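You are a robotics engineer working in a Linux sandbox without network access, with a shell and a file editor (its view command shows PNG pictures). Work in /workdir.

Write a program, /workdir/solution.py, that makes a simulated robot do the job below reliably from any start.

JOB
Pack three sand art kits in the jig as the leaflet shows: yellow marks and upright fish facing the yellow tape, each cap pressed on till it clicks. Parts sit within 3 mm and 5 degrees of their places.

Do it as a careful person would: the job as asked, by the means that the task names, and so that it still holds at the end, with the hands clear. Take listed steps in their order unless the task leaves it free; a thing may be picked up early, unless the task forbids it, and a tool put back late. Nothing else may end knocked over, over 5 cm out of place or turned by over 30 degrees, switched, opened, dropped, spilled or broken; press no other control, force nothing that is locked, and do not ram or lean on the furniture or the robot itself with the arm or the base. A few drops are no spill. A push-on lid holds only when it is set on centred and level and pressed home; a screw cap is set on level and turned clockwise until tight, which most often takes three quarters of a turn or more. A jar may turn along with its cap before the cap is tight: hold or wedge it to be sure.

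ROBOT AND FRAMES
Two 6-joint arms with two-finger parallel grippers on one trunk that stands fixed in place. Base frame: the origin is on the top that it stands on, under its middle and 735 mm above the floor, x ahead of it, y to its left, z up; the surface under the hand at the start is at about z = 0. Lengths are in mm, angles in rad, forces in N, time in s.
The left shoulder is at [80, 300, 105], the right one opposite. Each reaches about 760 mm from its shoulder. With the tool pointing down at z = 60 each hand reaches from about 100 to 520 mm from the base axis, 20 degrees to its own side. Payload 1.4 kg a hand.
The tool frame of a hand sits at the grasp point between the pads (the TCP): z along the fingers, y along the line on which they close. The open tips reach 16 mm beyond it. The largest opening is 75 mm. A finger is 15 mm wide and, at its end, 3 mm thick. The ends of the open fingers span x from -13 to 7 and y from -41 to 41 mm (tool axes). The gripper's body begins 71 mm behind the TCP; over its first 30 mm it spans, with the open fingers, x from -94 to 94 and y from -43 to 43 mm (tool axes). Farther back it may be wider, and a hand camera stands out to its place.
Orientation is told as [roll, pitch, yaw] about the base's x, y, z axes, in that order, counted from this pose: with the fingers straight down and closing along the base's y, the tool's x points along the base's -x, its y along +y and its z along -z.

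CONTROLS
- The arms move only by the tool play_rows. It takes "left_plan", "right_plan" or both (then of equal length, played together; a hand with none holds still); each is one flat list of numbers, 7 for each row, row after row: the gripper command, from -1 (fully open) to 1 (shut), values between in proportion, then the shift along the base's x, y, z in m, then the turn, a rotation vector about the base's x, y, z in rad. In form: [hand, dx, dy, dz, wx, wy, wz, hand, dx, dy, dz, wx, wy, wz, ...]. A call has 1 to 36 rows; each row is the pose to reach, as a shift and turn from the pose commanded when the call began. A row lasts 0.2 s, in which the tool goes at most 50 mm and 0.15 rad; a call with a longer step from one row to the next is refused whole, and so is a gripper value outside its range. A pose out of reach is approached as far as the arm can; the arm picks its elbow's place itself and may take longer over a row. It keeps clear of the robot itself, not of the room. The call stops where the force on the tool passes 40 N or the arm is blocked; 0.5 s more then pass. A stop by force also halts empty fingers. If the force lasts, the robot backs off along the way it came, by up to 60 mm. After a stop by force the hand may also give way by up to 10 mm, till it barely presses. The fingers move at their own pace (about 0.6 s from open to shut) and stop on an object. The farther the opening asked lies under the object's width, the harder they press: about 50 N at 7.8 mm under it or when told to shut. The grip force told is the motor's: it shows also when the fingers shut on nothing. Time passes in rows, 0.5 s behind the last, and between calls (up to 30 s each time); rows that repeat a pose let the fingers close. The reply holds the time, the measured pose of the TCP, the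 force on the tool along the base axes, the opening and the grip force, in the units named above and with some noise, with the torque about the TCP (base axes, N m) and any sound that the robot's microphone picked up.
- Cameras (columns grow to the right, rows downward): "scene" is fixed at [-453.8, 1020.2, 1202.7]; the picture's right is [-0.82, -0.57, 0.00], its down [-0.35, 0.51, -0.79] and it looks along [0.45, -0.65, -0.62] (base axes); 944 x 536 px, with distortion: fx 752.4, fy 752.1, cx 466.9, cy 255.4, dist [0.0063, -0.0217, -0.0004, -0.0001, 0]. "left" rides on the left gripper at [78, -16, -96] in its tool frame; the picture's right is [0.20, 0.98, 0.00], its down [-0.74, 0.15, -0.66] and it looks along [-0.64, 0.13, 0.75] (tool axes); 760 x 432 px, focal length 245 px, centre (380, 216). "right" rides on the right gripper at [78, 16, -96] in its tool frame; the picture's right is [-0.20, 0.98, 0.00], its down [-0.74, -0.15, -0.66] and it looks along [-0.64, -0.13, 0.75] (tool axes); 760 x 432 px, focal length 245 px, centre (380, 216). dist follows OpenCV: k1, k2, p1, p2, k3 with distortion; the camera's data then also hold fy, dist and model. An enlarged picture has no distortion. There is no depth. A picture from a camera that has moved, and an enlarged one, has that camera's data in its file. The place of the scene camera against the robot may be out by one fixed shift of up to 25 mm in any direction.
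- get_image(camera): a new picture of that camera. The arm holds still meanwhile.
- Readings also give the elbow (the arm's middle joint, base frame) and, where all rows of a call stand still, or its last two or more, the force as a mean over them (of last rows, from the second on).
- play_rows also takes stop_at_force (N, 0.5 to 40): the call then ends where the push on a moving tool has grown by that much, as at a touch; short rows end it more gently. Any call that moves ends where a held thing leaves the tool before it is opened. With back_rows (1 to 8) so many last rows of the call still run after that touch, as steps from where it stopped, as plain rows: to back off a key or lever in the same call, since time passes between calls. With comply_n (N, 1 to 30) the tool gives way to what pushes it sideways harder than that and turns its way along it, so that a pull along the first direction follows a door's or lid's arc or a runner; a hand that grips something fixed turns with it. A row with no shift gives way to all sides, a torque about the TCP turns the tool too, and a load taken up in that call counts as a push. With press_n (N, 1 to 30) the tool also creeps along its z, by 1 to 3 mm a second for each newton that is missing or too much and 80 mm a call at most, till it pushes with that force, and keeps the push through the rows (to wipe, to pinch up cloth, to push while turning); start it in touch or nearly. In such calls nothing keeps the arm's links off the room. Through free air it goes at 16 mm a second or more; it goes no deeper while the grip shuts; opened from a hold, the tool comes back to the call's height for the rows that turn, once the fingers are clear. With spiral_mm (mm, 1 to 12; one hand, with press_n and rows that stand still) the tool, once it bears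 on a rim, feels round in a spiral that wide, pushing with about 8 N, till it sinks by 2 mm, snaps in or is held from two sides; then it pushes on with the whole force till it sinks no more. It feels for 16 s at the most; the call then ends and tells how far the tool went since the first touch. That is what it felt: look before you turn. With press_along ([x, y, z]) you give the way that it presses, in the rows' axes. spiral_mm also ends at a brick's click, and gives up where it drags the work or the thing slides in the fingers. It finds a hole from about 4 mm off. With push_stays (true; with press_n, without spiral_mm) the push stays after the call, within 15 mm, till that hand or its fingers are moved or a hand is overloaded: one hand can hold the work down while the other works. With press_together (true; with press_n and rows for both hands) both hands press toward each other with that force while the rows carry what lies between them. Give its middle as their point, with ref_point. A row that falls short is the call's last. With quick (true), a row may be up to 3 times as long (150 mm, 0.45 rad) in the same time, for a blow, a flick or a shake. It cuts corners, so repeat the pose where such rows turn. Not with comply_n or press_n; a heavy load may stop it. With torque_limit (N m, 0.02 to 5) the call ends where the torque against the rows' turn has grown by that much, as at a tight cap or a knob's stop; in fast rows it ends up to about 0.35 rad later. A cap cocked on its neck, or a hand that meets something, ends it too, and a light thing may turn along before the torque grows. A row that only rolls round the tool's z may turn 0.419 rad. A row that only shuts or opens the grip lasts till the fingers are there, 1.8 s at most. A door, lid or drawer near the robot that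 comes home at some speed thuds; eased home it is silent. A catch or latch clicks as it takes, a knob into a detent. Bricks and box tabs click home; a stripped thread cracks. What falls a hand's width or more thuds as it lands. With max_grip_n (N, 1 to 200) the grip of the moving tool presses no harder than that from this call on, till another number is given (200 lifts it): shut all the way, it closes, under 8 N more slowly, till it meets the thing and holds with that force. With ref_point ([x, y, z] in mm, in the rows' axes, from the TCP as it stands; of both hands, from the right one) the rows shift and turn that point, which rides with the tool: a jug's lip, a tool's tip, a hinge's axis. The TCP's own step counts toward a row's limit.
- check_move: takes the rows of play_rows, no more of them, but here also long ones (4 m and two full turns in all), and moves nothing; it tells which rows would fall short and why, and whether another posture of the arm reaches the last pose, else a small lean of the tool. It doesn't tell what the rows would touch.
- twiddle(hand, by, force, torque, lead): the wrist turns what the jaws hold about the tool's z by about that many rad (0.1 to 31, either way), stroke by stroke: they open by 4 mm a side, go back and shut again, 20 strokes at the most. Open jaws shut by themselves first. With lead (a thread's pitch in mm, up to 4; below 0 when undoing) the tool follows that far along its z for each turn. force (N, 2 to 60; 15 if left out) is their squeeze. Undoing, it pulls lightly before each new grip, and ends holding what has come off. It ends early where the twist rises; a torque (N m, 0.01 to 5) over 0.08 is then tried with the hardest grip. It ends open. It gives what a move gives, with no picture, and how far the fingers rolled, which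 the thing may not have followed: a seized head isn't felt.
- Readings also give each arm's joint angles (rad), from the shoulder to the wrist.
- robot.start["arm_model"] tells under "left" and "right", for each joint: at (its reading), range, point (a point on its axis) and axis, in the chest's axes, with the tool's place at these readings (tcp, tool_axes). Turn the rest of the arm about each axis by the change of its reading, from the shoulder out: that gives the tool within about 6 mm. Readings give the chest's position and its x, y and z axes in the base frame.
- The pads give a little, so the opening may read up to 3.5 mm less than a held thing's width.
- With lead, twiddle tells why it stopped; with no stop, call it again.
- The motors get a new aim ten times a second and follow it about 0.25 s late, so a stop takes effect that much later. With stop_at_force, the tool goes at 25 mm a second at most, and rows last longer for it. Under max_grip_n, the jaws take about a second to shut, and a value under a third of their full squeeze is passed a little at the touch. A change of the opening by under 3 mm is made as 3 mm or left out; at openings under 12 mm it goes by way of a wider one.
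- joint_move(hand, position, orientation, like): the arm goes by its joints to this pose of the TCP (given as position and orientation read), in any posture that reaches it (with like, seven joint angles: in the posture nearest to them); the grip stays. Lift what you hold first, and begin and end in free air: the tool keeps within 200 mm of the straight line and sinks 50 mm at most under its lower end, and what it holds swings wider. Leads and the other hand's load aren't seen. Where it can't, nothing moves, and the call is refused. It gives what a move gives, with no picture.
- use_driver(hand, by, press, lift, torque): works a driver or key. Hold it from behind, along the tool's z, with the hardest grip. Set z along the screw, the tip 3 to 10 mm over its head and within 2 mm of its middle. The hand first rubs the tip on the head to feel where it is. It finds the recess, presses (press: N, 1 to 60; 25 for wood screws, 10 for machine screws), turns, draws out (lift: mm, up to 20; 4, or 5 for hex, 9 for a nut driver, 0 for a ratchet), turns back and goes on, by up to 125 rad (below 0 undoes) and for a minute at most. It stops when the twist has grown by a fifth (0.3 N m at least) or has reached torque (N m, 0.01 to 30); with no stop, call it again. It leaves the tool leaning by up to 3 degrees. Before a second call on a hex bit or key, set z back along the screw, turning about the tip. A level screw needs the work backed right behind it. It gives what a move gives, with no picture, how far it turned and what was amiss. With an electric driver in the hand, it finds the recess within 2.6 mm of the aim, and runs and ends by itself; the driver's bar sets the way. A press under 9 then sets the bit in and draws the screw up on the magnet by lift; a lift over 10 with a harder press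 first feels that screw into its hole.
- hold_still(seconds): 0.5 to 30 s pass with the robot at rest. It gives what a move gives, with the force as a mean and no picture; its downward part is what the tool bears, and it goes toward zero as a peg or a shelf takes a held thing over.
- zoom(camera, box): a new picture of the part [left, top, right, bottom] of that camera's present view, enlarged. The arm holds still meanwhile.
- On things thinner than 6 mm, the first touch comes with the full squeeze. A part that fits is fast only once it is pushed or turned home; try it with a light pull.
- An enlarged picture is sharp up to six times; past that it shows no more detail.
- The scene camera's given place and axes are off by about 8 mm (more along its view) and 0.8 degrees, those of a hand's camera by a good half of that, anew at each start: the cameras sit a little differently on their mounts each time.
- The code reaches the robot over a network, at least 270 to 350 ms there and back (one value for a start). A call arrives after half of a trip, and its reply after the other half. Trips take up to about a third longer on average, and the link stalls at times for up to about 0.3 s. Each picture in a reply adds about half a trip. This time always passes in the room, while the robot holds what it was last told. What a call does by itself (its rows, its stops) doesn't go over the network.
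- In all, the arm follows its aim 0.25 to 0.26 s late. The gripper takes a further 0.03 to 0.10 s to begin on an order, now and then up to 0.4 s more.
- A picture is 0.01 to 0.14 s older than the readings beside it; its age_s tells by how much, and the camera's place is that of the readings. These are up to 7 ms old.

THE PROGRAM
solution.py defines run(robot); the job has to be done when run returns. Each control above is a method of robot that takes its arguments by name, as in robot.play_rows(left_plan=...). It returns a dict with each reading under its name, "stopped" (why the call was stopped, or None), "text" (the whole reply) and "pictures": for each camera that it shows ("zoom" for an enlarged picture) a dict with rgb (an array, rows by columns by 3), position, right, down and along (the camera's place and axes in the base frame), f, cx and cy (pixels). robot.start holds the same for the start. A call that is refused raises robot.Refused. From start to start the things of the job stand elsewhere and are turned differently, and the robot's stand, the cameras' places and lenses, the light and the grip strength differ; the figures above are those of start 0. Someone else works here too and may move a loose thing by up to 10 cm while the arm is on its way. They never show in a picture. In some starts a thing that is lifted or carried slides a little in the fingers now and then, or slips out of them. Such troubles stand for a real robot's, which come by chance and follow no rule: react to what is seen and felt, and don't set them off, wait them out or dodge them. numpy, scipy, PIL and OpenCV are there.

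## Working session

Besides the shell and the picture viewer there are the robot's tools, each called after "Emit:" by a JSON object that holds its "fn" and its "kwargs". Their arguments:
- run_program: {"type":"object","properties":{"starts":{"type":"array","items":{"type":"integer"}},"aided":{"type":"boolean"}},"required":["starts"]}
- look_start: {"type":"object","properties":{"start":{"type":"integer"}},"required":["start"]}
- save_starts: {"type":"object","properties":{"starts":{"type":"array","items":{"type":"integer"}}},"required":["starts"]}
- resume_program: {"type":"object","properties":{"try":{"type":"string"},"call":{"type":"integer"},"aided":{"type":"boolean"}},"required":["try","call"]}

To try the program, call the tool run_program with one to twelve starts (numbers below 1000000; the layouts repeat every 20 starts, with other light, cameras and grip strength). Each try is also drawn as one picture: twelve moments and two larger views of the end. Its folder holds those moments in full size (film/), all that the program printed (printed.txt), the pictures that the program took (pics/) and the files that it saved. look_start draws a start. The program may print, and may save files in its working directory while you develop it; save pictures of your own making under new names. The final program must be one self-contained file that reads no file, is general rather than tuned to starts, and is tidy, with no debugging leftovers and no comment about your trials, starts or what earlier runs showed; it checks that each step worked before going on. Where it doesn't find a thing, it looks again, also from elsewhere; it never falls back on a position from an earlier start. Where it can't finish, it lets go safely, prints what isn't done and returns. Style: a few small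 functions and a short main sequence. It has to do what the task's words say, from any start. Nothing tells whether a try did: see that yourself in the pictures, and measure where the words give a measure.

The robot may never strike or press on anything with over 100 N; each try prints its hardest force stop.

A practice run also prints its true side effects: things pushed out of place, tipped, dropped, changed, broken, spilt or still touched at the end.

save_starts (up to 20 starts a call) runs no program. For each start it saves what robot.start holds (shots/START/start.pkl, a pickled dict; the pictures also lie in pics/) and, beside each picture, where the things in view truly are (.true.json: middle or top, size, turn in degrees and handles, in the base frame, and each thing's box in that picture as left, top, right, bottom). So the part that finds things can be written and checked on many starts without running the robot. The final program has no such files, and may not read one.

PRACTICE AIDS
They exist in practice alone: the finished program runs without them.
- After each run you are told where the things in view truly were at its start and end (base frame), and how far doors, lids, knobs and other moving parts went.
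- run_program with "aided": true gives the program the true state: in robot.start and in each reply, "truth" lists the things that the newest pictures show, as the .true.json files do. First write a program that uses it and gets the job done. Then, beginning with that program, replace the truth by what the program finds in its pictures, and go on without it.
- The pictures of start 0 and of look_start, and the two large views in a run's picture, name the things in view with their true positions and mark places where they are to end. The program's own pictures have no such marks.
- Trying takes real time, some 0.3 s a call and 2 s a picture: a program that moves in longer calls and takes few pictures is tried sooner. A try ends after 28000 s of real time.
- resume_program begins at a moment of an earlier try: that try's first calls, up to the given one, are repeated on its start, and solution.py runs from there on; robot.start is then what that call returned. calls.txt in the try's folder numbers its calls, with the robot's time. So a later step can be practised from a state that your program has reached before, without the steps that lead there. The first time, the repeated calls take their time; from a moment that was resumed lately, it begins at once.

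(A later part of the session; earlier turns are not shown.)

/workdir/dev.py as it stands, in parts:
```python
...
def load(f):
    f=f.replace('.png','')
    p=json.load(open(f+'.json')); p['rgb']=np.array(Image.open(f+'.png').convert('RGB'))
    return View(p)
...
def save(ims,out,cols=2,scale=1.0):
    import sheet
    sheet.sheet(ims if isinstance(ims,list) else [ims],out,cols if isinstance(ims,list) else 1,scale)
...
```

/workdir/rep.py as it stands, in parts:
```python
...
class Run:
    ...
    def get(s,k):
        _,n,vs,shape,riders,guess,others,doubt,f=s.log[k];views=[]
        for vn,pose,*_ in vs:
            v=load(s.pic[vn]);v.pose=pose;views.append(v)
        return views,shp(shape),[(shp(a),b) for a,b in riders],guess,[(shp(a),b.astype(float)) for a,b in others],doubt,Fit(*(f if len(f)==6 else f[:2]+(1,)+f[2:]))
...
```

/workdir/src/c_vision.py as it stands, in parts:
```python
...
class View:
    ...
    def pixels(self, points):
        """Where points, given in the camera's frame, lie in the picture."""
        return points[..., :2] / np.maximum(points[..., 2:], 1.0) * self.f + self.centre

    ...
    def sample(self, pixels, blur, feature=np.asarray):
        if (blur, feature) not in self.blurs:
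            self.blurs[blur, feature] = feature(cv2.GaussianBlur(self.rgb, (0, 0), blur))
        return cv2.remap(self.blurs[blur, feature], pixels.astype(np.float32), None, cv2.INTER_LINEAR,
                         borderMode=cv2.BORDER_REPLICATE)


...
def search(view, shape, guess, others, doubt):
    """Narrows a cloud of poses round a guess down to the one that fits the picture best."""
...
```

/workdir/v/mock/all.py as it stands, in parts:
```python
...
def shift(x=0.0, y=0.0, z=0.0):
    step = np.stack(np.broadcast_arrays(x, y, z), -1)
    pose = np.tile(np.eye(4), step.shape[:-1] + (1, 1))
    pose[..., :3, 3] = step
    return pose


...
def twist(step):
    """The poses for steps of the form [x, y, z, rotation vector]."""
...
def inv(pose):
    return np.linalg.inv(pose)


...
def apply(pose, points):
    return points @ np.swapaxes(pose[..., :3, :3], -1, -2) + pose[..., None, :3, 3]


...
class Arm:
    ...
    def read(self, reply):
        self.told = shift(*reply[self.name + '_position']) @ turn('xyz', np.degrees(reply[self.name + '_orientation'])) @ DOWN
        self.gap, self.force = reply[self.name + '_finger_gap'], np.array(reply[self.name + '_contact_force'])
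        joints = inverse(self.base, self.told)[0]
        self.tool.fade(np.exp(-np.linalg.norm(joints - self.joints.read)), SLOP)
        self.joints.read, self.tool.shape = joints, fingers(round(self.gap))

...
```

Emit:
{"fn": "run_program", "kwargs": {"starts": [48,35,39,40,41,42,43,44], "aided": true}}

```text
start 48: the program ran to its end; ended at 1437 s after 795 calls; force stops 0; side effects: none; picture: runs/022_start48/film.png
truly, at the start (base frame, mm): packing jig middle [250.0, -106.0, 20.0], turned -59.0 degrees; clear kit case middle [226.0, 143.0, 65.0], turned -87.0 degrees; fish picture board middle [214.0, -375.0, 71.0], turned -90.0 degrees; carded sand strip middle [215.0, -458.0, 67.0], turned -90.0 degrees; long peeling stick middle [217.0, -513.0, 68.0], turned -101.0 degrees; clear kit case middle [306.0, 147.0, 65.0], turned -87.0 degrees; fish picture board middle [294.0, -375.0, 71.0], turned -90.0 degrees; carded sand strip middle [295.0, -458.0, 67.0], turned -90.0 degrees; long peeling stick middle [294.0, -512.0, 68.0], turned -90.0 degrees; clear kit case middle [385.0, 152.0, 65.0], turned -87.0 degrees; fish picture board middle [377.0, -375.0, 71.0], turned -90.0 degrees; carded sand strip middle [375.0, -458.0, 67.0], turned -90.0 degrees; long peeling stick middle [376.0, -508.0, 68.0], turned -90.0 degrees; red header cap middle [219.0, 261.0, 33.0], turned -87.0 degrees; red header cap middle [261.0, 249.0, 21.0], turned -85.0 degrees; red header cap middle [334.0, 285.0, 21.0], turned 74.0 degrees
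truly, at the end (base frame, mm): packing jig middle [250.0, -106.0, 20.0], turned -59.0 degrees; clear kit case middle [193.0, -11.0, 64.0], turned -59.0 degrees; fish picture board middle [312.0, -200.0, 73.0], turned -59.0 degrees; clear kit case middle [250.0, -105.0, 64.0], turned -59.0 degrees; fish picture board middle [256.0, -104.0, 73.0], turned -59.0 degrees; carded sand strip middle [295.0, -183.0, 69.0], turned -59.0 degrees; clear kit case middle [307.0, -201.0, 64.0], turned -59.0 degrees; fish picture board middle [197.0, -8.0, 73.0], turned -59.0 degrees; red header cap middle [193.0, -11.0, 128.0], turned 120.0 degrees; red header cap middle [250.0, -105.0, 128.0], turned -60.0 degrees; red header cap middle [307.0, -201.0, 128.0], turned -59.0 degrees
cpu 182 rss 296

start 35: the program ran to its end; ended at 1743 s after 914 calls; force stops 0; side effects: none; picture: runs/022_start35/film.png
truly, at the start (base frame, mm): packing jig middle [251.0, -104.0, 20.0], turned 35.0 degrees; clear kit case middle [211.0, 135.0, 65.0], turned -92.0 degrees; fish picture board middle [214.0, -375.0, 71.0], turned -90.0 degrees; carded sand strip middle [215.0, -458.0, 67.0], turned -90.0 degrees; long peeling stick middle [213.0, -513.0, 68.0], turned -91.0 degrees; clear kit case middle [291.0, 132.0, 65.0], turned -92.0 degrees; fish picture board middle [294.0, -375.0, 71.0], turned -90.0 degrees; carded sand strip middle [295.0, -458.0, 67.0], turned -90.0 degrees; long peeling stick middle [294.0, -512.0, 68.0], turned -90.0 degrees; clear kit case middle [370.0, 130.0, 65.0], turned -92.0 degrees; fish picture board middle [377.0, -375.0, 71.0], turned -90.0 degrees; carded sand strip middle [375.0, -458.0, 67.0], turned -90.0 degrees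; long peeling stick middle [376.0, -508.0, 68.0], turned -90.0 degrees; red header cap middle [219.0, 232.0, 21.0], turned 9.0 degrees; red header cap middle [294.0, 250.0, 33.0], turned -92.0 degrees; red header cap middle [403.0, 235.0, 21.0], turned -163.0 degrees
truly, at the end (base frame, mm): packing jig middle [251.0, -104.0, 20.0], turned 35.0 degrees; clear kit case middle [162.0, -167.0, 64.0], turned 35.0 degrees; fish picture board middle [340.0, -36.0, 73.0], turned 35.0 degrees; clear kit case middle [252.0, -104.0, 64.0], turned 35.0 degrees; fish picture board middle [160.0, -163.0, 73.0], turned 35.0 degrees; clear kit case middle [342.0, -41.0, 64.0], turned 35.0 degrees; fish picture board middle [249.0, -100.0, 73.0], turned 35.0 degrees; red header cap middle [252.0, -104.0, 128.0], turned -145.0 degrees; red header cap middle [162.0, -167.0, 128.0], turned -145.0 degrees; red header cap middle [342.0, -41.0, 129.0], turned -145.0 degrees
cpu 191 rss 301

start 39: the program ran to its end; ended at 1421 s after 790 calls; force stops 0; side effects: none; picture: runs/022_start39/film.png
truly, at the start (base frame, mm): packing jig middle [251.0, -25.0, 20.0], turned 172.0 degrees; clear kit case middle [214.0, 146.0, 65.0], turned -91.0 degrees; fish picture board middle [214.0, -375.0, 71.0], turned -90.0 degrees; carded sand strip middle [215.0, -458.0, 67.0], turned -90.0 degrees; long peeling stick middle [213.0, -509.0, 68.0], turned -90.0 degrees; clear kit case middle [294.0, 145.0, 65.0], turned -91.0 degrees; fish picture board middle [294.0, -375.0, 71.0], turned -90.0 degrees; carded sand strip middle [295.0, -458.0, 67.0], turned -90.0 degrees; long peeling stick middle [294.0, -512.0, 68.0], turned -90.0 degrees; clear kit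 case middle [374.0, 143.0, 65.0], turned -91.0 degrees; fish picture board middle [377.0, -375.0, 71.0], turned -90.0 degrees; carded sand strip middle [375.0, -458.0, 67.0], turned -90.0 degrees; long peeling stick middle [376.0, -508.0, 68.0], turned -90.0 degrees; red header cap middle [216.0, 264.0, 33.0], turned -91.0 degrees; red header cap middle [312.0, 283.0, 21.0], turned -90.0 degrees; red header cap middle [376.0, 261.0, 33.0], turned -91.0 degrees
truly, at the end (base frame, mm): packing jig middle [251.0, -25.0, 20.0], turned 172.0 degrees; clear kit case middle [361.0, -40.0, 64.0], turned 172.0 degrees; fish picture board middle [140.0, -16.0, 73.0], turned 172.0 degrees; carded sand strip middle [164.0, -9.0, 69.0], turned 172.0 degrees; long peeling stick middle [334.0, -33.0, 70.0], turned 6.0 degrees; clear kit case middle [142.0, -10.0, 64.0], turned 172.0 degrees; fish picture board middle [251.0, -30.0, 73.0], turned 172.0 degrees; carded sand strip middle [276.0, -24.0, 69.0], turned 172.0 degrees; long peeling stick middle [115.0, -5.0, 70.0], turned 81.0 degrees; clear kit case middle [252.0, -25.0, 64.0], turned 172.0 degrees; fish picture board middle [360.0, -45.0, 73.0], turned 173.0 degrees; carded sand strip middle [385.0, -39.0, 69.0], turned 173.0 degrees; long peeling stick middle [225.0, -17.0, 70.0], turned -23.0 degrees; red header cap middle [142.0, -10.0, 128.0], turned 172.0 degrees; red header cap middle [361.0, -40.0, 128.0], turned -7.0 degrees; red header cap middle [252.0, -25.0, 128.0], turned 173.0 degrees
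cpu 156 rss 297

start 40: the program ran to its end; ended at 1930 s after 983 calls; force stops 0; side effects: none; picture: runs/022_start40/film.png
truly, at the start (base frame, mm): packing jig middle [253.0, -101.0, 20.0], turned 89.0 degrees; clear kit case middle [215.0, 137.0, 65.0], turned -90.0 degrees; fish picture board middle [214.0, -375.0, 71.0], turned -90.0 degrees; carded sand strip middle [215.0, -458.0, 67.0], turned -90.0 degrees; long peeling stick middle [213.0, -509.0, 68.0], turned -90.0 degrees; clear kit case middle [295.0, 137.0, 65.0], turned -90.0 degrees; fish picture board middle [294.0, -375.0, 71.0], turned -90.0 degrees; carded sand strip middle [295.0, -458.0, 67.0], turned -90.0 degrees; long peeling stick middle [294.0, -512.0, 68.0], turned -90.0 degrees; clear kit case middle [375.0, 137.0, 65.0], turned -90.0 degrees; fish picture board middle [377.0, -375.0, 71.0], turned -90.0 degrees; carded sand strip middle [375.0, -458.0, 67.0], turned -90.0 degrees; long peeling stick middle [376.0, -508.0, 68.0], turned -90.0 degrees; red header cap middle [215.0, 255.0, 33.0], turned -90.0 degrees; red header cap middle [302.0, 293.0, 21.0], turned 113.0 degrees; red header cap middle [360.0, 296.0, 21.0], turned -93.0 degrees
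truly, at the end (base frame, mm): packing jig middle [253.0, -101.0, 20.0], turned 89.0 degrees; clear kit case middle [252.0, -211.0, 64.0], turned 89.0 degrees; fish picture board middle [250.0, 10.0, 73.0], turned 89.0 degrees; clear kit case middle [254.0, -101.0, 64.0], turned 89.0 degrees; fish picture board middle [249.0, -99.0, 73.0], turned 89.0 degrees; clear kit case middle [255.0, 10.0, 64.0], turned 89.0 degrees; fish picture board middle [246.0, -213.0, 73.0], turned 89.0 degrees; red header cap middle [255.0, 10.0, 129.0], turned -91.0 degrees; red header cap middle [254.0, -101.0, 128.0], turned -91.0 degrees; red header cap middle [252.0, -211.0, 128.0], turned -91.0 degrees
cpu 232 rss 301 ['#914 a cap has slid in the fingers']

start 41: the program ran to its end; ended at 1787 s after 917 calls; force stops 0; side effects: none; picture: runs/022_start41/film.png
truly, at the start (base frame, mm): packing jig middle [263.0, 152.0, 20.0], turned 61.0 degrees; clear kit case middle [217.0, 395.0, 65.0], turned -91.0 degrees; fish picture board middle [214.0, -125.0, 71.0], turned -90.0 degrees; carded sand strip middle [215.0, -208.0, 67.0], turned -90.0 degrees; long peeling stick middle [213.0, -259.0, 68.0], turned -90.0 degrees; clear kit case middle [297.0, 394.0, 65.0], turned -91.0 degrees; fish picture board middle [294.0, -125.0, 71.0], turned -90.0 degrees; carded sand strip middle [295.0, -208.0, 67.0], turned -90.0 degrees; long peeling stick middle [294.0, -262.0, 68.0], turned -90.0 degrees; clear kit case middle [377.0, 393.0, 65.0], turned -91.0 degrees; fish picture board middle [377.0, -125.0, 71.0], turned -90.0 degrees; carded sand strip middle [375.0, -208.0, 67.0], turned -90.0 degrees; long peeling stick middle [376.0, -258.0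, 68.0], turned -90.0 degrees; red header cap middle [218.0, 513.0, 33.0], turned -91.0 degrees; red header cap middle [325.0, 524.0, 21.0], turned 99.0 degrees; red header cap middle [402.0, 542.0, 21.0], turned -144.0 degrees
truly, at the end (base frame, mm): packing jig middle [263.0, 152.0, 20.0], turned 61.0 degrees; clear kit case middle [209.0, 55.0, 64.0], turned 61.0 degrees; fish picture board middle [258.0, 155.0, 73.0], turned 61.0 degrees; clear kit case middle [263.0, 152.0, 64.0], turned 61.0 degrees; fish picture board middle [313.0, 252.0, 73.0], turned 61.0 degrees; clear kit case middle [317.0, 248.0, 64.0], turned 61.0 degrees; fish picture board middle [204.0, 57.0, 73.0], turned 61.0 degrees; red header cap middle [209.0, 55.0, 128.0], turned 61.0 degrees; red header cap middle [263.0, 152.0, 129.0], turned -119.0 degrees; red header cap middle [317.0, 248.0, 128.0], turned -119.0 degrees
cpu 201 rss 284

start 42: the program ran to its end; ended at 1412 s after 794 calls; force stops 0; side effects: none; picture: runs/022_start42/film.png
truly, at the start (base frame, mm): packing jig middle [288.0, 57.0, 20.0], turned -171.0 degrees; clear kit case middle [268.0, 395.0, 65.0], turned -94.0 degrees; fish picture board middle [264.0, -125.0, 71.0], turned -90.0 degrees; carded sand strip middle [265.0, -208.0, 67.0], turned -90.0 degrees; long peeling stick middle [263.0, -259.0, 68.0], turned -90.0 degrees; clear kit case middle [347.0, 390.0, 65.0], turned -94.0 degrees; fish picture board middle [344.0, -125.0, 71.0], turned -90.0 degrees; carded sand strip middle [345.0, -208.0, 67.0], turned -90.0 degrees; long peeling stick middle [344.0, -262.0, 68.0], turned -90.0 degrees; clear kit case middle [427.0, 385.0, 65.0], turned -94.0 degrees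; fish picture board middle [427.0, -125.0, 71.0], turned -90.0 degrees; carded sand strip middle [425.0, -208.0, 67.0], turned -90.0 degrees; long peeling stick middle [426.0, -258.0, 68.0], turned -90.0 degrees; red header cap middle [275.0, 513.0, 33.0], turned -94.0 degrees; red header cap middle [354.0, 559.0, 21.0], turned -171.0 degrees; red header cap middle [435.0, 503.0, 33.0], turned -94.0 degrees
truly, at the end (base frame, mm): packing jig middle [288.0, 57.0, 20.0], turned -171.0 degrees; clear kit case middle [289.0, 57.0, 64.0], turned -171.0 degrees; fish picture board middle [182.0, 36.0, 73.0], turned -171.0 degrees; carded sand strip middle [203.0, 48.0, 69.0], turned -173.0 degrees; long peeling stick middle [152.0, 38.0, 70.0], turned 53.0 degrees; clear kit case middle [180.0, 41.0, 64.0], turned -171.0 degrees; fish picture board middle [290.0, 52.0, 73.0], turned -172.0 degrees; carded sand strip middle [418.0, 81.0, 69.0], turned -170.0 degrees; long peeling stick middle [262.0, 55.0, 70.0], turned -5.0 degrees; clear kit case middle [397.0, 74.0, 64.0], turned -171.0 degrees; fish picture board middle [398.0, 69.0, 73.0], turned -171.0 degrees; carded sand strip middle [312.0, 62.0, 69.0], turned -171.0 degrees; long peeling stick middle [368.0, 72.0, 70.0], turned -2.0 degrees; red header cap middle [289.0, 57.0, 128.0], turned -172.0 degrees; red header cap middle [180.0, 41.0, 128.0], turned 9.0 degrees; red header cap middle [397.0, 74.0, 129.0], turned -171.0 degrees
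cpu 197 rss 305

start 43: the program ran to its end; ended at 1586 s after 816 calls; force stops 0; side effects: none; picture: runs/022_start43/film.png
truly, at the start (base frame, mm): packing jig middle [249.0, -85.0, 20.0], turned 144.0 degrees; clear kit case middle [197.0, 137.0, 65.0], turned -91.0 degrees; fish picture board middle [214.0, -375.0, 71.0], turned -90.0 degrees; carded sand strip middle [215.0, -458.0, 67.0], turned -90.0 degrees; long peeling stick middle [213.0, -509.0, 68.0], turned -90.0 degrees; clear kit case middle [277.0, 135.0, 65.0], turned -91.0 degrees; fish picture board middle [294.0, -375.0, 71.0], turned -90.0 degrees; carded sand strip middle [295.0, -458.0, 67.0], turned -90.0 degrees; long peeling stick middle [294.0, -512.0, 68.0], turned -90.0 degrees; clear kit case middle [357.0, 134.0, 65.0], turned -91.0 degrees; fish picture board middle [377.0, -375.0, 71.0], turned -90.0 degrees; carded sand strip middle [375.0, -458.0, 67.0], turned -90.0 degrees; long peeling stick middle [376.0, -508.0, 68.0], turned -90.0 degrees; red header cap middle [220.0, 289.0, 21.0], turned 55.0 degrees; red header cap middle [279.0, 253.0, 33.0], turned -91.0 degrees; red header cap middle [373.0, 303.0, 21.0], turned -176.0 degrees
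truly, at the end (base frame, mm): packing jig middle [249.0, -85.0, 20.0], turned 144.0 degrees; clear kit case middle [250.0, -85.0, 64.0], turned 144.0 degrees; fish picture board middle [156.0, -24.0, 73.0], turned 144.0 degrees; carded sand strip middle [178.0, -29.0, 69.0], turned 150.0 degrees; long peeling stick middle [229.0, -68.0, 70.0], turned 143.0 degrees; clear kit case middle [338.0, -151.0, 64.0], turned 144.0 degrees; fish picture board middle [246.0, -88.0, 73.0], turned 144.0 degrees; carded sand strip middle [271.0, -95.0, 69.0], turned 144.0 degrees; long peeling stick middle [318.0, -132.0, 70.0], turned -51.0 degrees; clear kit case middle [160.0, -20.0, 64.0], turned 144.0 degrees; fish picture board middle [335.0, -155.0, 73.0], turned 144.0 degrees; carded sand strip middle [359.0, -162.0, 69.0], turned 137.0 degrees; long peeling stick middle [139.0, 1.0, 70.0], turned 129.0 degrees; red header cap middle [338.0, -151.0, 129.0], turned 144.0 degrees; red header cap middle [250.0, -85.0, 128.0], turned 144.0 degrees; red header cap middle [160.0, -19.0, 129.0], turned -36.0 degrees
cpu 177 rss 291

start 44: the program ran to its end; ended at 1473 s after 799 calls; force stops 0; side effects: none; picture: runs/022_start44/film.png
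truly, at the start (base frame, mm): packing jig middle [263.0, -84.0, 20.0], turned -32.0 degrees; clear kit case middle [215.0, 137.0, 65.0], turned -90.0 degrees; fish picture board middle [214.0, -375.0, 71.0], turned -90.0 degrees; carded sand strip middle [215.0, -458.0, 67.0], turned -90.0 degrees; long peeling stick middle [213.0, -509.0, 68.0], turned -90.0 degrees; clear kit case middle [295.0, 137.0, 65.0], turned -90.0 degrees; fish picture board middle [294.0, -375.0, 71.0], turned -90.0 degrees; carded sand strip middle [295.0, -458.0, 67.0], turned -90.0 degrees; long peeling stick middle [294.0, -512.0, 68.0], turned -90.0 degrees; clear kit case middle [375.0, 137.0, 65.0], turned -90.0 degrees; fish picture board middle [376.0, -376.0, 71.0], turned -90.0 degrees; carded sand strip middle [375.0, -458.0, 67.0], turned -90.0 degrees; long peeling stick middle [376.0, -508.0, 68.0], turned -90.0 degrees; red header cap middle [215.0, 255.0, 33.0], turned -90.0 degrees; red header cap middle [307.0, 295.0, 21.0], turned 118.0 degrees; red header cap middle [408.0, 254.0, 21.0], turned 38.0 degrees
truly, at the end (base frame, mm): packing jig middle [263.0, -84.0, 20.0], turned -32.0 degrees; clear kit case middle [169.0, -26.0, 64.0], turned -32.0 degrees; fish picture board middle [171.0, -21.0, 73.0], turned -32.0 degrees; clear kit case middle [263.0, -85.0, 64.0], turned -32.0 degrees; fish picture board middle [267.0, -80.0, 73.0], turned -32.0 degrees; clear kit case middle [357.0, -143.0, 64.0], turned -32.0 degrees; fish picture board middle [361.0, -140.0, 73.0], turned -32.0 degrees; red header cap middle [169.0, -26.0, 128.0], turned -32.0 degrees; red header cap middle [357.0, -143.0, 128.0], turned 148.0 degrees; red header cap middle [263.0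, -85.0, 128.0], turned -32.0 degrees
cpu 181 rss 301
```

```bash
cd /workdir && export OMP_NUM_THREADS=1 OPENBLAS_NUM_THREADS=1 && python fin.py 022 | cut -c1-250; for d in runs/022*; do echo "$(basename $d) $(grep -h inspect $d/log.txt | awk '{if($2=="NO") printf "[%s%d] ", substr($3,1,1),$4; else printf "%s%d:%.2f ", substr($2,1,1),$3,$4}')"; done; grep -n ">> take.*strip\|>> put.*strip" runs/022_start43/log.txt
```

```text
022_start35 15 worst mm 2.5 deg 2 []
022_start39 15 worst mm 2.6 deg 1 []
022_start40 15 worst mm 3.1 deg 2 [(('strip', 1), array([  3.,   0.,   0., 983.]))]
022_start41 15 worst mm 2.1 deg 1 []
022_start42 15 worst mm 2.6 deg 2 []
022_start43 15 worst mm 2.4 deg 7 [(('strip', 1), array([  2.,   6.,   0., 816.])), (('strip', -1), array([  2.,  -7.,   0., 816.]))]
022_start44 15 worst mm 2.8 deg 0 []
022_start48 15 worst mm 3.1 deg 1 [(('strip', -1), array([  3.,   0.,   0., 795.]))]
022_start35 r35:0.45 r37:0.44 r38:0.46 r31:0.30 r41:0.42 r33:0.37 r33:0.29 r34:0.29 r44:0.28 
022_start39 l45:0.44 l41:0.43 l41:0.43 l44:0.59 l33:0.49 l54:0.57 l49:0.24 l43:0.31 l48:0.28 
022_start40 [r11] l29:0.42 [r7] l42:0.40 [r22] l28:0.42 [r5] l41:0.49 r29:0.42 [r7] [l27] [r10] l32:0.49 [r9] [l28] [r8] [l24] [r21] [l26] [r21] l36:0.30 r33:0.28 
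022_start41 r33:0.46 r38:0.46 [r28] [l10] r38:0.45 r44:0.40 r31:0.42 r39:0.39 r44:0.28 r40:0.31 r55:0.30 
022_start42 l47:0.46 l48:0.46 l45:0.45 l42:0.46 l41:0.55 l41:0.45 l52:0.26 l48:0.30 l39:0.32 
022_start43 l48:0.45 l43:0.42 l42:0.42 l46:0.54 l45:0.46 l56:0.57 l42:0.29 l35:0.30 l45:0.26 
022_start44 r45:0.41 r44:0.49 r42:0.44 r50:0.48 r45:0.45 r44:0.50 r45:0.28 r46:0.33 r45:0.27 
022_start48 r52:0.44 r54:0.44 r41:0.43 r51:0.56 r57:0.57 r46:0.54 r47:0.29 r56:0.29 r44:0.27 
607:>> take  right strip STRIP[ 209. -465.   12.] 32 
632:>> put right strip 32
687:>> take  right strip STRIP[ 288. -468.   12.] 31 
712:>> put right strip 31
768:>> take  right strip STRIP[ 368. -471.   12.] 83 
795:>> put right strip 83
```

```bash
cd /workdir && export OMP_NUM_THREADS=1 OPENBLAS_NUM_THREADS=1 && cat > yawtr.py <<'E'
"""history of strip yaw errors near their seats"""
import sys,glob,pickle,re,numpy as np
for d in sorted(sum([glob.glob(f'/workdir/runs/{a}*') for a in sys.argv[1:]],[])):
    if not glob.glob(d+'/log.pkl'): continue
    T=[l for l in pickle.load(open(d+'/log.pkl','rb')) if l[0]=='truth'];J=None;H={}
    gr=[l.split()[2][0]+l.split()[-1] for l in open(d+'/log.txt') if l.startswith('>> put') and 'strip' in l]
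    for _,n,ts in T:
        for t in ts:
            if 'jig' in t['name']: J=t
        for t in ts:
            if not t['name'].endswith('strip') or not J: continue
            a=np.radians(J['yaw']);p=np.array(t['centre'])-(*J['centre'][:2],0);p[:2]=np.array([[np.cos(a),np.sin(a)],[-np.sin(a),np.cos(a)]])@p[:2]
            i=int(round(p[0]/110));e=p-(-22,-2.73,69)-(110*i,0,0)
            if abs(i)<2 and abs(e[:2]).max()<15 and e[2]<125:
                y=int((t['yaw']-J['yaw']+180)%360-180);h=H.setdefault(i,[])
                if not h or h[-1][1:]!=(int(e[2]>3),y): h.append((n,int(e[2]>3),y))
    print(d[14:],gr,' | '.join(' '.join(f"{'^' if z else ''}{y}" + (f'#{n}' if abs(y)>3 else '') for n,z,y in h) for h in H.values()))
E
python yawtr.py 022 021 020 019; sed -n 632,686p runs/022_start43/log.txt | cut -c1-170
```

```text
019_start12 ['r31', 'r83', 'r112'] ^0 ^1 ^0 ^1 ^0 0 | ^0 1 | ^0 ^1 ^2 ^1 ^2 ^1 1
019_start13 ['r32', 'r31', 'r83'] ^0 0 | ^0 0 | ^0 ^1 0
019_start14 ['r113', 'l110', 'l111'] ^0 ^1 0 | ^1 ^0 0 | ^1 ^0 ^1 ^0 ^1 1 0
019_start15 ['r32', 'r19', 'r20'] ^0 0 | ^1 0 | ^1 ^0 ^1 0
019_start16 ['r19', 'r33', 'r21'] ^0 0 | ^0 ^1 0 | ^0 0
019_start17 ['r33', 'r33', 'r201'] ^-1 ^0 -1 0 | ^-1 ^0 0 | ^0 0
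019_start18 [] 
019_start19 ['r31', 'r31', 'r84'] ^1 ^2 ^1 0 -1 0 | ^0 ^1 0 | ^0 ^1 2
020_start20 ['r32', 'r19', 'r33'] ^1 ^2 ^1 1 0 | ^1 ^0 0 | ^1 ^2 ^1 1
020_start21 ['l9', 'r19', 'r21'] ^1 ^0 ^-1 ^0 0 | ^1 -1 0 | ^1 0 -1 0
020_start22 ['r111', 'r100', 'r127'] ^-1 -2 | ^-1 ^0 ^1 ^0 0 | ^-1 ^0 ^1 1
020_start23 ['r32', 'r31', 'r96'] ^0 -1 0 | ^0 0 1 0 1 0 | ^-1 -4#460
020_start24 ['r32', 'r32', 'r44'] ^0 0 | ^-1 ^0 ^-1 ^0 0 -1 0 | ^0 ^-1 0
020_start25 ['r112', 'l35', 'l8'] ^0 ^1 0 | ^0 -2 0 | ^0 -1 0
020_start26 ['r18', 'r17', 'r97'] ^0 -1 0 | ^-1 1 0 | ^-1 ^0 -2
020_start29 ['l203', 'l204', 'l204'] ^-1 ^0 ^-1 -1 | ^-1 -1 | ^0 0
020_start31 ['r32', 'r33', 'r20'] ^0 ^1 1 0 | ^0 ^1 ^0 0 | ^0 ^1 3
021_start30 ['r109', 'r17', 'r202'] ^0 ^1 ^0 0 | ^-1 ^0 ^1 ^0 -1 0 | ^0 ^1 ^0 0
021_start32 ['r31', 'r83', 'r112'] ^0 ^1 ^0 0 | ^0 ^1 2 0 | ^0 ^1 ^2 ^1 1 0
021_start33 ['r32', 'r31', 'r83'] ^0 ^1 0 | ^0 ^1 0 | ^-1 ^0 0
021_start34 ['r113', 'l110', 'l111'] ^0 ^1 1 0 | ^1 ^0 ^-1 ^0 0 | ^1 ^0 ^1 ^0 ^1 -5#530
021_start35 ['r32', 'r19', 'r20'] ^0 ^1 0 | ^1 -2 -1 | ^1 ^0 0
021_start38 [] 
021_start47 ['r96', 'r199', 'r82'] ^0 ^1 1 0 | ^0 -1 0 | ^0 -1
021_start48 ['r19', 'r31', 'r201'] ^-1 ^0 ^-1 -1 0 -1 | ^-1 ^0 ^-1 -1 0 -1 0 -1 0 -1 0 -1 0 | ^-3 ^-2 ^-3
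022_start35 ['r32', 'r32', 'r20'] ^1 -3 0 | ^0 ^1 ^0 0 | ^1 0
022_start39 ['r31', 'r31', 'r84'] ^0 ^1 ^0 ^1 1 0 | ^0 ^1 0 | ^0 ^1 1
022_start40 ['r32', 'r32', 'r6'] ^1 ^0 1 0 | ^1 ^2 ^3 ^2 1 0 | ^1 ^0 ^1 ^0 -1 0
022_start41 ['l22', 'r19', 'r21'] ^1 ^0 ^-1 ^0 ^-1 -3 0 | ^1 -1 | ^0 0
022_start42 ['r111', 'r100', 'r127'] ^-1 -2 | ^-1 ^0 0 | ^0 ^1 1
022_start43 ['r32', 'r31', 'r83'] ^0 6#388 | ^0 ^-1 ^0 -1 0 | ^-1 -7#479
022_start44 ['r32', 'r32', 'r31'] ^0 ^-1 ^0 ^-1 0 -1 0 | ^0 ^-1 -1 0 | ^-1 ^0 ^-1 0
022_start48 ['r31', 'r32', 'r83'] ^-1 ^0 ^-1 1 | ^0 ^-1 -1 0 | ^-1 ^0 ^1 ^0 -2 0
>> put right strip 32
#369 t=763 right rows=22 d=[ 69.99 268.19  63.61] p=[ 284.2 -198.5  196.7] f=[-1.2 -0.1 -1.6] gap=4.7  
#370 t=768 right rows=21 d=[-119.65  154.97   31.48] p=[164.7 -42.3 228. ] f=[-0.4 -1.7 -1.2] gap=4.7  
#371 get_image {'camera': 'right'}
    fit[1015] TRAY merit 0.81 n 300 sh 0.91 step [-1.69 -2.93 -0.2  -0.46  0.17  0.1 ] sd [2.92 3.57 2.74 0.52 0.52 0.61]
    fit[1016] CASE merit 0.65 n 300 sh 0.83 step [ 0.2  -1.05  0.41  0.06  0.01 -0.  ] sd [1.55 1.51 1.07 0.3  0.33 0.38]
#372 t=773 left rows=15 d=[ -28.43 -144.99 -271.12] p=[341.6 164.8 336.4] f=[-0.9 -0.8 -1.9] gap=46.8  
#373 t=777 left rows=14 d=[-107.26  -53.02  -87.86] p=[234.6 113.8 247.4] f=[1.5 0.7 1.7] gap=46.8  
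#374 get_image {'camera': 'left'}
    fit[1022] JIG merit 0.73 n 300 sh 0.88 step [ 0.14  2.46  1.39  0.5  -0.09  0.12] sd [3.12 3.06 2.35 0.52 0.53 0.56]
    fit[1023] TRAY merit 0.83 n 300 sh 0.61 step [-0.65  0.21  0.41  0.04  0.06 -0.  ] sd [1.29 1.64 1.42 0.29 0.26 0.37]
    fit[1024] fingers merit 0.56 n 127 sh 0.56 step [-1.08  0.11  0.97  0.07  0.25  0.  ] sd [1.27 1.33 1.23 0.3  0.33 0.28]
#375 zoom {'camera': 'left', 'box': [298, 0, 606, 176]}
    fit[1026] STRIP merit 0.78 n 151 sh 0.75 step [-0.25 -0.52  1.27  0.32 -0.53  0.23] sd [1.36 1.29 1.25 0.67 0.84 0.66]
#376 t=780 right rows=4 d=[  1.68   5.17 -25.99] p=[166.3 -36.  202.4] f=[1.3 2.  1.6] gap=4.7  
#377 zoom {'camera': 'left', 'box': [309, 64, 499, 172]}
    fit[1030] CASE merit 0.81 n 300 sh 0.64 step [ 0.88 -0.61 -0.49  0.   -0.01  0.06] sd [0.77 0.74 0.91 0.29 0.24 0.28]
    fit[1031] STRIP merit 0.70 n 250 sh 0.69 step [ 0.11 -1.   -1.41 -0.34  0.3  -0.02] sd [0.86 1.21 1.01 0.66 0.46 0.68]
#378 zoom {'camera': 'right', 'box': [257, 80, 505, 221]}
    fit[1033] CASE merit 0.70 n 300 sh 0.63 step [ 0.08 -1.63 -0.39 -0.26  0.01 -0.07] sd [0.95 1.07 0.79 0.34 0.32 0.34]
    fit[1034] STRIP merit 0.76 n 173 sh 0.54 step [ 0.33  0.36  0.04  0.3   0.   -0.6 ] sd [0.42 0.66 0.57 0.53 0.29 0.56]
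      poke [0. 0. 0. 0. 0. 0.] tilt 10.0
#379 t=783 right rows=2 d=[-0.05  0.31 -8.49] p=[166.7 -36.3 194.2] f=[0.8 1.1 0.7] gap=4.7  
#380 zoom {'camera': 'left', 'box': [304, 69, 494, 177]}
    fit[1038] CASE merit 0.81 n 300 sh 0.69 step [ 0.12  0.01  0.19 -0.01 -0.04  0.08] sd [0.53 0.6  0.61 0.24 0.19 0.22]
    fit[1039] STRIP merit 0.73 n 235 sh 0.65 step [ 0.24 -0.04 -0.19 -0.04 -0.05 -0.02] sd [0.54 0.71 0.67 0.35 0.28 0.41]
#381 zoom {'camera': 'right', 'box': [256, 80, 503, 220]}
    fit[1041] CASE merit 0.67 n 300 sh 0.69 step [-0.04 -0.64 -0.31 -0.05 -0.08 -0.05] sd [0.7  0.69 0.53 0.25 0.26 0.25]
    fit[1042] STRIP merit 0.72 n 172 sh 0.54 step [ 0.15  0.    0.08  0.   -0.   -0.09] sd [0.28 0.22 0.41 0.19 0.24 0.31]
#382 t=786 right rows=2 d=[ 0.1   1.16 -4.27] p=[166.9 -36.  189. ] f=[0.1 1.  0.3] gap=4.7  
      lag -4 [] [-0.9293251432197067] lead [-0.55  1.47  0.64]
#383 t=787 right rows=1 d=[ 0.18  1.5  -3.02] p=[167.2 -34.5 186.6] f=[1.  2.1 1.5] gap=4.7  
      lag 0 [] [0.630143604155114] lead [-0.67  1.48  0.01]
#384 t=789 right rows=4 d=[ 1.44  3.61 -9.4 ] p=[169.4 -32.5 176.9] f=[-0.1 -1.   1. ] gap=4.7  
      lag 9 [] [-0.29845525159022446] lead [-1.43  3.09  0.32]
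#385 t=791 right rows=7 d=[ 0.99  5.63 -9.74] p=[169.6 -25.4 168.2] f=[ 0.1 -0.2 -0.2] gap=4.7  
      lag 19 [] [1.0452272544946453] lead [-0.63  1.63 -0.72]
#386 t=793 right rows=5 d=[  1.72   0.67 -16.96] p=[171.4 -24.3 152.9] f=[-0.5 -0.9 -0.9] gap=4.7  
      lag 34.731291998447375 [] [1.6629573914981648] lead [-0.71  1.2  -2.38]
#387 t=794 right rows=1 d=[ 0.71 -1.2   2.38] p=[171.3 -24.8 152.9] f=[-0.9  0.   0.1] gap=4.7  
#388 t=796 right rows=1 d=[0. 0. 0.] p=[171.4 -25.  153.1] f=[-0.7 -0.6 -0.4] gap=33.9 {'max_grip_n': 200} 
#389 t=797 right rows=1 d=[ 0.01  0.02 10.01] p=[170.7 -25.2 162.6] f=[-0.4 -0.8 -0.6] gap=33.9  
#390 t=800 right rows=12 d=[189.32 -38.5  168.53] p=[359.7 -61.8 324.7] f=[-0.8 -0.2 -1. ] gap=33.9  
#391 t=803 right rows=12 d=[   2.13 -224.68  300.37] p=[ 365.  -285.6  628.4] f=[-1.1  1.5 -0.7] gap=33.9  
#392 t=805 left rows=3 d=[  8.94 -21.2  -54.06] p=[241.6  92.4 194.7] f=[-0.3 -0.3  0.6] gap=46.8  
#393 get_image {'camera': 'left'}
    fit[1066] JIG merit 0.71 n 300 sh 0.69 step [ 1.06  1.97  0.28  0.45 -0.28  0.11] sd [1.75 1.68 1.4  0.35 0.35 0.38]
    fit[1067] TRAY merit 0.83 n 300 sh 0.57 step [ 0.11 -0.61  0.07  0.03  0.03 -0.01] sd [0.88 1.2  1.12 0.27 0.24 0.3 ]
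#394 zoom {'camera': 'left', 'box': [282, 73, 498, 195]}
    fit[1069] CASE merit 0.68 n 300 sh 0.83 step [ 0.23  0.1  -0.87 -0.1   0.08 -0.  ] sd [0.68 0.61 0.75 0.24 0.23 0.23]
    fit[1070] STRIP merit 0.29 n 216 sh 0.66 step [ 0.05  0.13  0.45 -0.82 -0.86  0.25] sd [0.69 0.74 0.9  1.02 0.63 0.63]
    fit[1071] STRIP merit 0.16 n 273 sh 0.67 step [ 1.44 -0.2   2.22  0.   -0.18 -0.01] sd [ 0.6   0.66 15.01  0.37  0.35  0.35]
      inspect left 46.83992588179144 0.53648394
#395 t=811 left rows=15 d=[124.9   61.13 105.78] p=[367.1 149.7 295.6] f=[-0.2  0.4 -0.7] gap=46.8  
#396 t=815 left rows=15 d=[  2.19 157.25 303.41] p=[370.  308.6 599.6] f=[-0.1 -0.5 -3.2] gap=46.8  
```

```bash
cd /workdir && export OMP_NUM_THREADS=1 OPENBLAS_NUM_THREADS=1 && cat > yawtr.py <<'E'
"""history of strip yaw errors near their seats"""
import sys,glob,pickle,re,numpy as np
rows=[]
for d in sorted(sum([glob.glob(f'/workdir/runs/{a}*') for a in sys.argv[1:]],[])):
    if not glob.glob(d+'/log.pkl'): continue
    T=[l for l in pickle.load(open(d+'/log.pkl','rb')) if l[0]=='truth'];J=None;H={}
    puts=[];on=0
    for l in open(d+'/log.txt'):
        if l.startswith('>> put'): on='strip' in l;g=l.split()[2][0]+l.split()[-1]
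        elif on and l.startswith('      lag'): sink=float(l.split()[1]);lead=l.split('lead')[1].strip()
        elif on and "'max_grip_n': 200" in l: puts.append((int(l.split()[0][1:]),g,sink,lead));on=0
    for _,n,ts in T:
        for t in ts:
            if 'jig' in t['name']: J=t
        for t in ts:
            if not t['name'].endswith('strip') or not J: continue
            a=np.radians(J['yaw']);p=np.array(t['centre'])-(*J['centre'][:2],0);p[:2]=np.array([[np.cos(a),np.sin(a)],[-np.sin(a),np.cos(a)]])@p[:2]
            i=int(round(p[0]/110));e=p-(-22,-2.73,69)-(110*i,0,0)
            if abs(i)<2 and abs(e[:2]).max()<15 and e[2]<125:
                y=int((t['yaw']-J['yaw']+180)%360-180);H.setdefault(i,[]).append((n,*e,y,t['tilt']))
    for h in H.values():
        h=np.array(h);down=h[h[:,3]<3]
        if not len(down): continue
        n,g,sink,lead=min(puts,key=lambda p:abs(p[0]-down[0,0]));pre=h[h[:,0]<n]
        ch=[f'{int(b[4])}@+{int(b[0]-n)}' for a,b in zip([None,*down],down) if a is None or a[4]!=b[4]]
        rows.append((sink,d[14:],g,'pre',pre[-1,1:].round(0) if len(pre) else '','end',down[-1,1:3].round(),' '.join(ch[:4]),abs(down[-1,4])))
for r in sorted(rows,key=lambda r:r[0]):
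    if r[-1]>=2 or re.search(r'[2-9]@',r[-2]): print('%.0f'%r[0],*r[1:-1])
s=np.array([(r[0],r[-1]) for r in rows])
for lo,hi in ((0,30),(30,40),(40,50),(50,80)): print(lo,hi,np.bincount(s[(s[:,0]>=lo)&(s[:,0]<hi),1].astype(int)))
E
python yawtr.py 022 021 020 019
```

```text
19 019_start19 r84 pre [ 1.  1. 86.  1.  4.] end [-2.  0.] 2@+0
19 021_start32 r83 pre [ 2.  1. 88.  1.  4.] end [-1. -2.] 2@+0 0@+378
19 022_start43 r83 pre [ 2.  2. 86. -1.  3.] end [-2.  0.] -7@+0
19 022_start48 r83 pre [-1. -1. 84.  0.  3.] end [-3.  1.] -2@+0 0@+1
27 020_start31 r20 pre [ 1. -2. 73.  1.  3.] end [ 3. -0.] 3@+0
27 020_start26 r97 pre [-1. -1. 80.  0.  2.] end [-1.  2.] -2@+0
27 021_start35 r19 pre [-1.  1. 81.  1.  3.] end [3. 1.] -2@+0 -1@+618
27 020_start23 r96 pre [ 1.  1. 80. -1.  2.] end [-1.  0.] -4@+0
27 022_start41 l22 pre [-1. -0. 80. -1.  3.] end [ 2. -1.] -3@+0 0@+265
35 020_start22 r111 pre [ 1.  1. 71. -1.  2.] end [-2. -1.] -2@+0
35 021_start34 l111 pre [-1. -2. 72.  1.  2.] end [-2.  1.] -5@+0
35 022_start42 r111 pre [ 1. -0. 69. -1.  1.] end [-3. -2.] -2@+0
35 022_start35 r32 pre [ 1.  0. 70.  1.  1.] end [ 3. -1.] -3@+0 0@+1
35 022_start43 r32 pre [ 1.  1. 72.  0.  2.] end [ 2. -1.] 6@+0
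35 020_start25 l35 pre [-1. -1. 69.  0.  2.] end [-1. -0.] -2@+0 0@+1
0 30 [24  6  2  1  1  0  0  1]
30 40 [41  3  2  0  0  1  1]
40 50 [5 4]
50 80 []
```

```bash
cd /workdir && export OMP_NUM_THREADS=1 OPENBLAS_NUM_THREADS=1 && cat > t1.py <<'E'
from rep import *
ims=[]
for name in ('022_start43','022_start42','022_start35','022_start40'):
    r=Run(name);L=open(r.dir+'/log.txt').read().split('\n')
    ks=[int(L[i-1].split('[')[1].split(']')[0]) for i,l in enumerate(L) if l.startswith('      inspect') and 'NO' not in l and 'STRIP' in L[i-1]]
    for k in ks:
        v,s,_,g,o,d,f=r.get(k);v=v[0];p=v.pixels(apply(inv(v.pose)@g,np.array([[0,0,108.]])))[0]
        ims.append(cv2.resize(cv2.getRectSubPix(v.rgb.astype(np.uint8),(160,120),tuple(map(float,p))),None,fx=3,fy=3,interpolation=cv2.INTER_CUBIC))
save(ims,'v/a.png',3,1)
E
python t1.py
```

```text
(no output)
```

View /workdir/v/a.png

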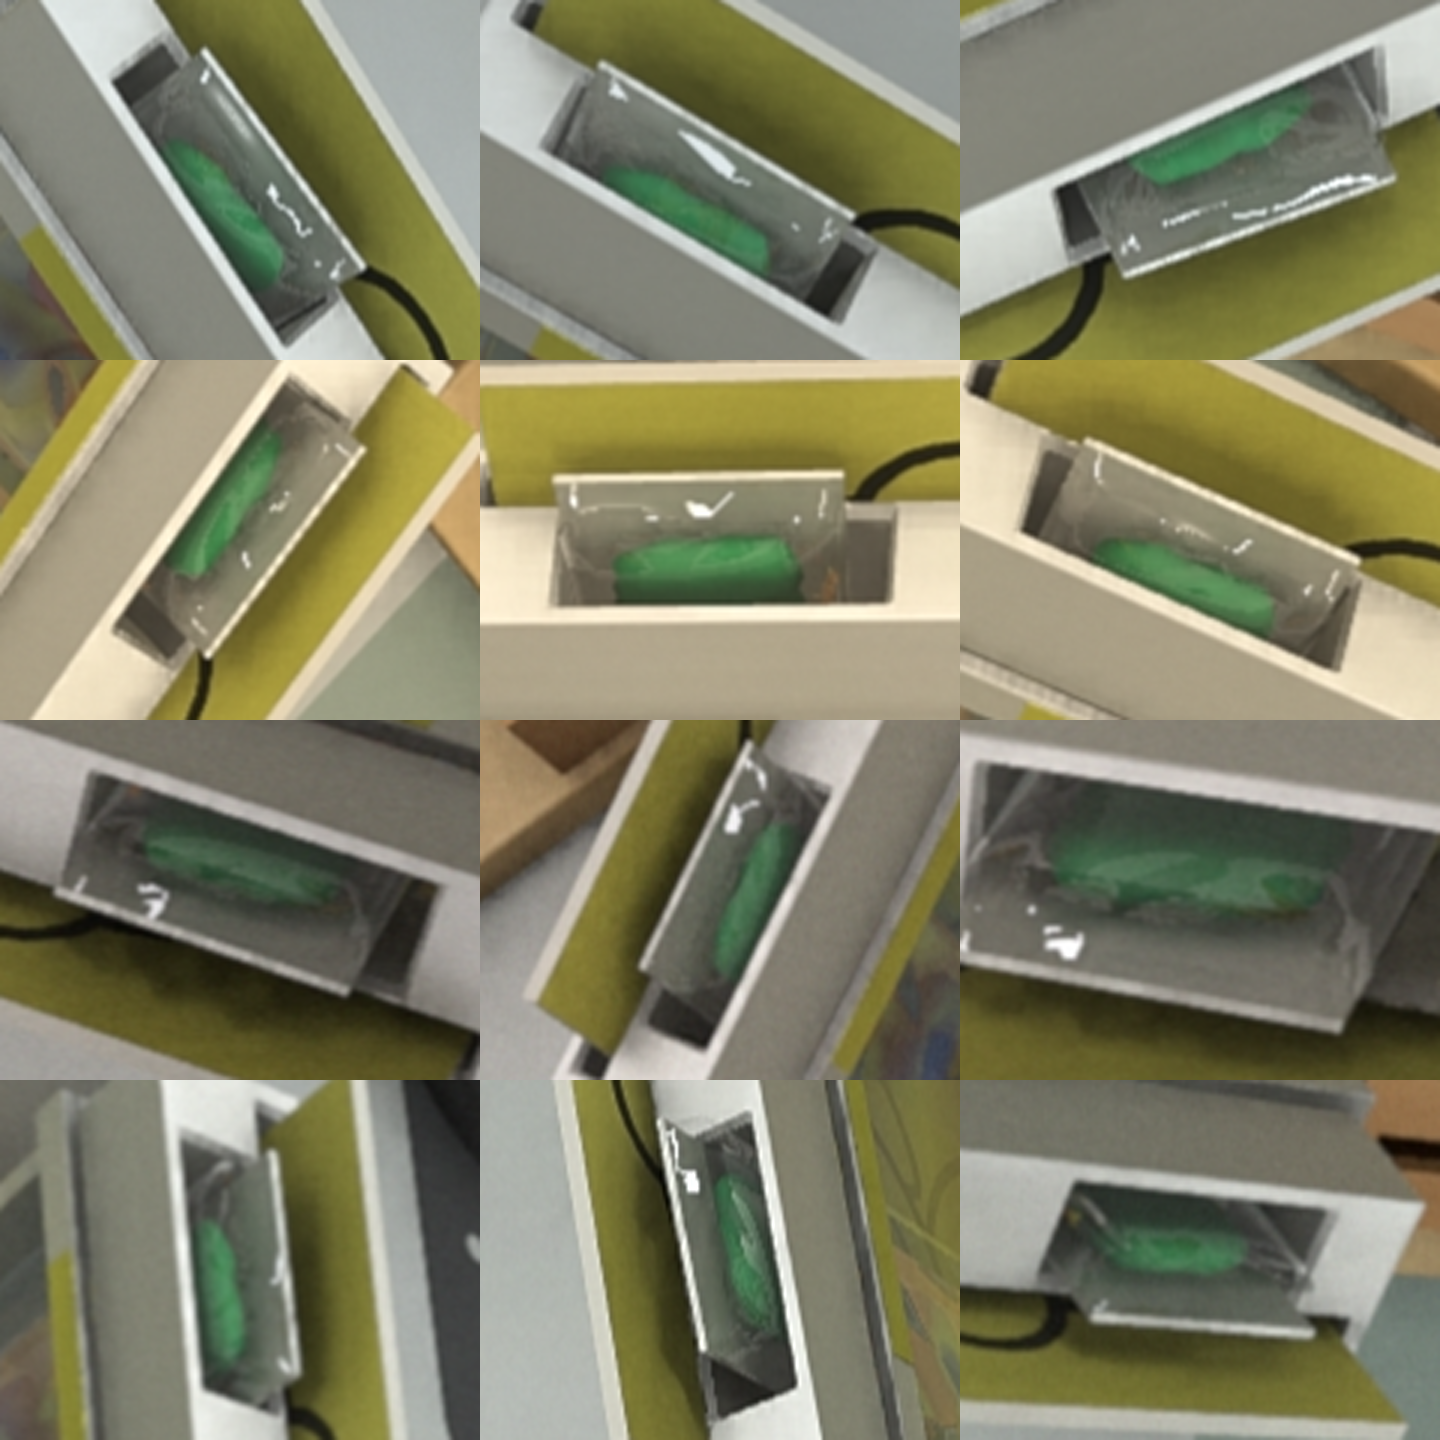

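```bash
cd /workdir && export OMP_NUM_THREADS=1 OPENBLAS_NUM_THREADS=1 && cat > t2.py <<'E'
from rep import *
def skew(view, pose):
    angles = np.arange(-8, 8.1, 0.5)
    turns = twist(np.radians(angles)[:, None] * (0, 0, 0, 0, 0, 1))
    poses = pose @ shift(y=np.arange(-3, 3.1, 0.2))[:, None] @ turns
    pixels = view.pixels(apply(inv(view.pose) @ poses, np.linspace((-10.5, 2.6, 110), (10.5, 2.6, 110), 22)))
    light = view.sample(pixels.reshape(-1, 22, 2), 0.8, tone)[..., 0].mean(1)
    return angles[light.argmax() % len(angles)]
for d in sorted(glob.glob('runs/022*')):
    r=Run(d);L=open(r.dir+'/log.txt').read().split('\n')
    ks=[int(L[i-1].split('[')[1].split(']')[0]) for i,l in enumerate(L) if l.startswith('      inspect') and 'NO' not in l and 'STRIP' in L[i-1]]
    out=[]
    for k in ks:
        j=k
        while r.log[j][3]!='CASE': j-=1
        v,s,_,g,o,_,f=r.get(j);pose=f.pose@shift(-22,-2.73,2)
        T=[l for l in r.log[:k] if l[0]=='truth'][-1][2]
        t=min([t for t in T if 'strip' in t['name']],key=lambda t:np.linalg.norm(t['centre'][:2]-pose[:2,3]))
        c=min([t for t in T if 'case' in t['name']],key=lambda t:np.linalg.norm(t['centre'][:2]-f.pose[:2,3]))
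        out.append(f"{skew(v[0],pose)}/{(t['yaw']-c['yaw']+180)%360-180:.0f}")
    print(d,*out)
E
python t2.py
```

```text
runs/022_start35 -0.5/0 0.0/0 -0.5/0
runs/022_start39 0.0/1 0.0/0 6.0/1
runs/022_start40 0.5/1 1.5/1 0.0/0
runs/022_start41 -3.5/-3 -1.0/-1 0.0/0
runs/022_start42 -1.0/-2 -0.5/0 0.5/1
runs/022_start43 5.5/6 0.0/-1 -6.5/-7
runs/022_start44 0.0/0 0.0/0 0.5/0
runs/022_start48 5.5/2 0.5/-1 0.0/0
```

```bash
cd /workdir && export OMP_NUM_THREADS=1 OPENBLAS_NUM_THREADS=1 && sed -i 's/light = view.sample(pixels.reshape(-1, 22, 2), 0.8, tone)\[..., 0\].mean(1)/light = np.sort(view.sample(pixels.reshape(-1, 22, 2), 0.8, tone)[..., 0])[:, :8].mean(1)/' t2.py && python t2.py
```

```text
runs/022_start35 -0.5/0 -0.5/0 -0.5/0
runs/022_start39 0.0/1 0.0/0 1.5/1
runs/022_start40 0.5/1 1.0/1 -0.5/0
runs/022_start41 -3.5/-3 -1.0/-1 0.0/0
runs/022_start42 -1.5/-2 0.5/0 0.5/1
runs/022_start43 5.5/6 0.0/-1 -6.0/-7
runs/022_start44 -0.5/0 0.0/0 0.5/0
runs/022_start48 1.5/2 -5.0/-1 0.0/0
```

```bash
cd /workdir && export OMP_NUM_THREADS=1 OPENBLAS_NUM_THREADS=1 && python - <<'E'
s=open('t2.py').read()
a=s.index('    light =');b=s.index('for d in')
s=s[:a]+'''    light = view.sample(pixels.reshape(len(poses), -1, 2), 0.8, tone)[..., 0].reshape(pixels.shape[:-1])
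    ridge = np.minimum(light[6:-6] - np.maximum(light[:-12], light[12:]), float(sys.argv[1])).mean(2).max(0)
    return f'{angles[ridge.argmax()]}({ridge.max():.2f})'
'''+s[b:]
s=s.replace('np.arange(-3, 3.1, 0.2)','np.arange(-4.2, 4.3, 0.2)')
open('t2.py','w').write(s)
E
python t2.py 0.15; python t2.py 1
```

```text
runs/022_start35 -0.5(0.12)/0 0.5(0.10)/0 0.0(0.08)/0
runs/022_start39 0.0(0.12)/1 -0.5(0.14)/0 -1.0(0.02)/1
runs/022_start40 0.5(0.11)/1 1.5(0.13)/1 0.0(0.14)/0
runs/022_start41 -3.5(0.11)/-3 -1.0(0.14)/-1 0.5(0.12)/0
runs/022_start42 -1.5(0.10)/-2 0.0(0.11)/0 0.5(0.10)/1
runs/022_start43 5.5(0.11)/6 0.0(0.11)/-1 -7.5(0.09)/-7
runs/022_start44 0.0(0.08)/0 0.5(0.10)/0 0.5(0.13)/0
runs/022_start48 1.5(0.04)/2 0.0(0.01)/-1 0.0(0.10)/0
runs/022_start35 -0.5(0.12)/0 0.5(0.10)/0 0.0(0.08)/0
runs/022_start39 0.0(0.12)/1 -0.5(0.14)/0 -1.0(0.02)/1
runs/022_start40 0.5(0.11)/1 1.5(0.14)/1 0.0(0.14)/0
runs/022_start41 -3.5(0.11)/-3 -1.0(0.15)/-1 0.0(0.12)/0
runs/022_start42 -1.5(0.10)/-2 0.0(0.11)/0 0.5(0.10)/1
runs/022_start43 5.5(0.11)/6 0.0(0.11)/-1 -7.5(0.09)/-7
runs/022_start44 0.0(0.08)/0 0.5(0.10)/0 0.5(0.13)/0
runs/022_start48 1.5(0.04)/2 0.0(0.01)/-1 0.0(0.10)/0
```

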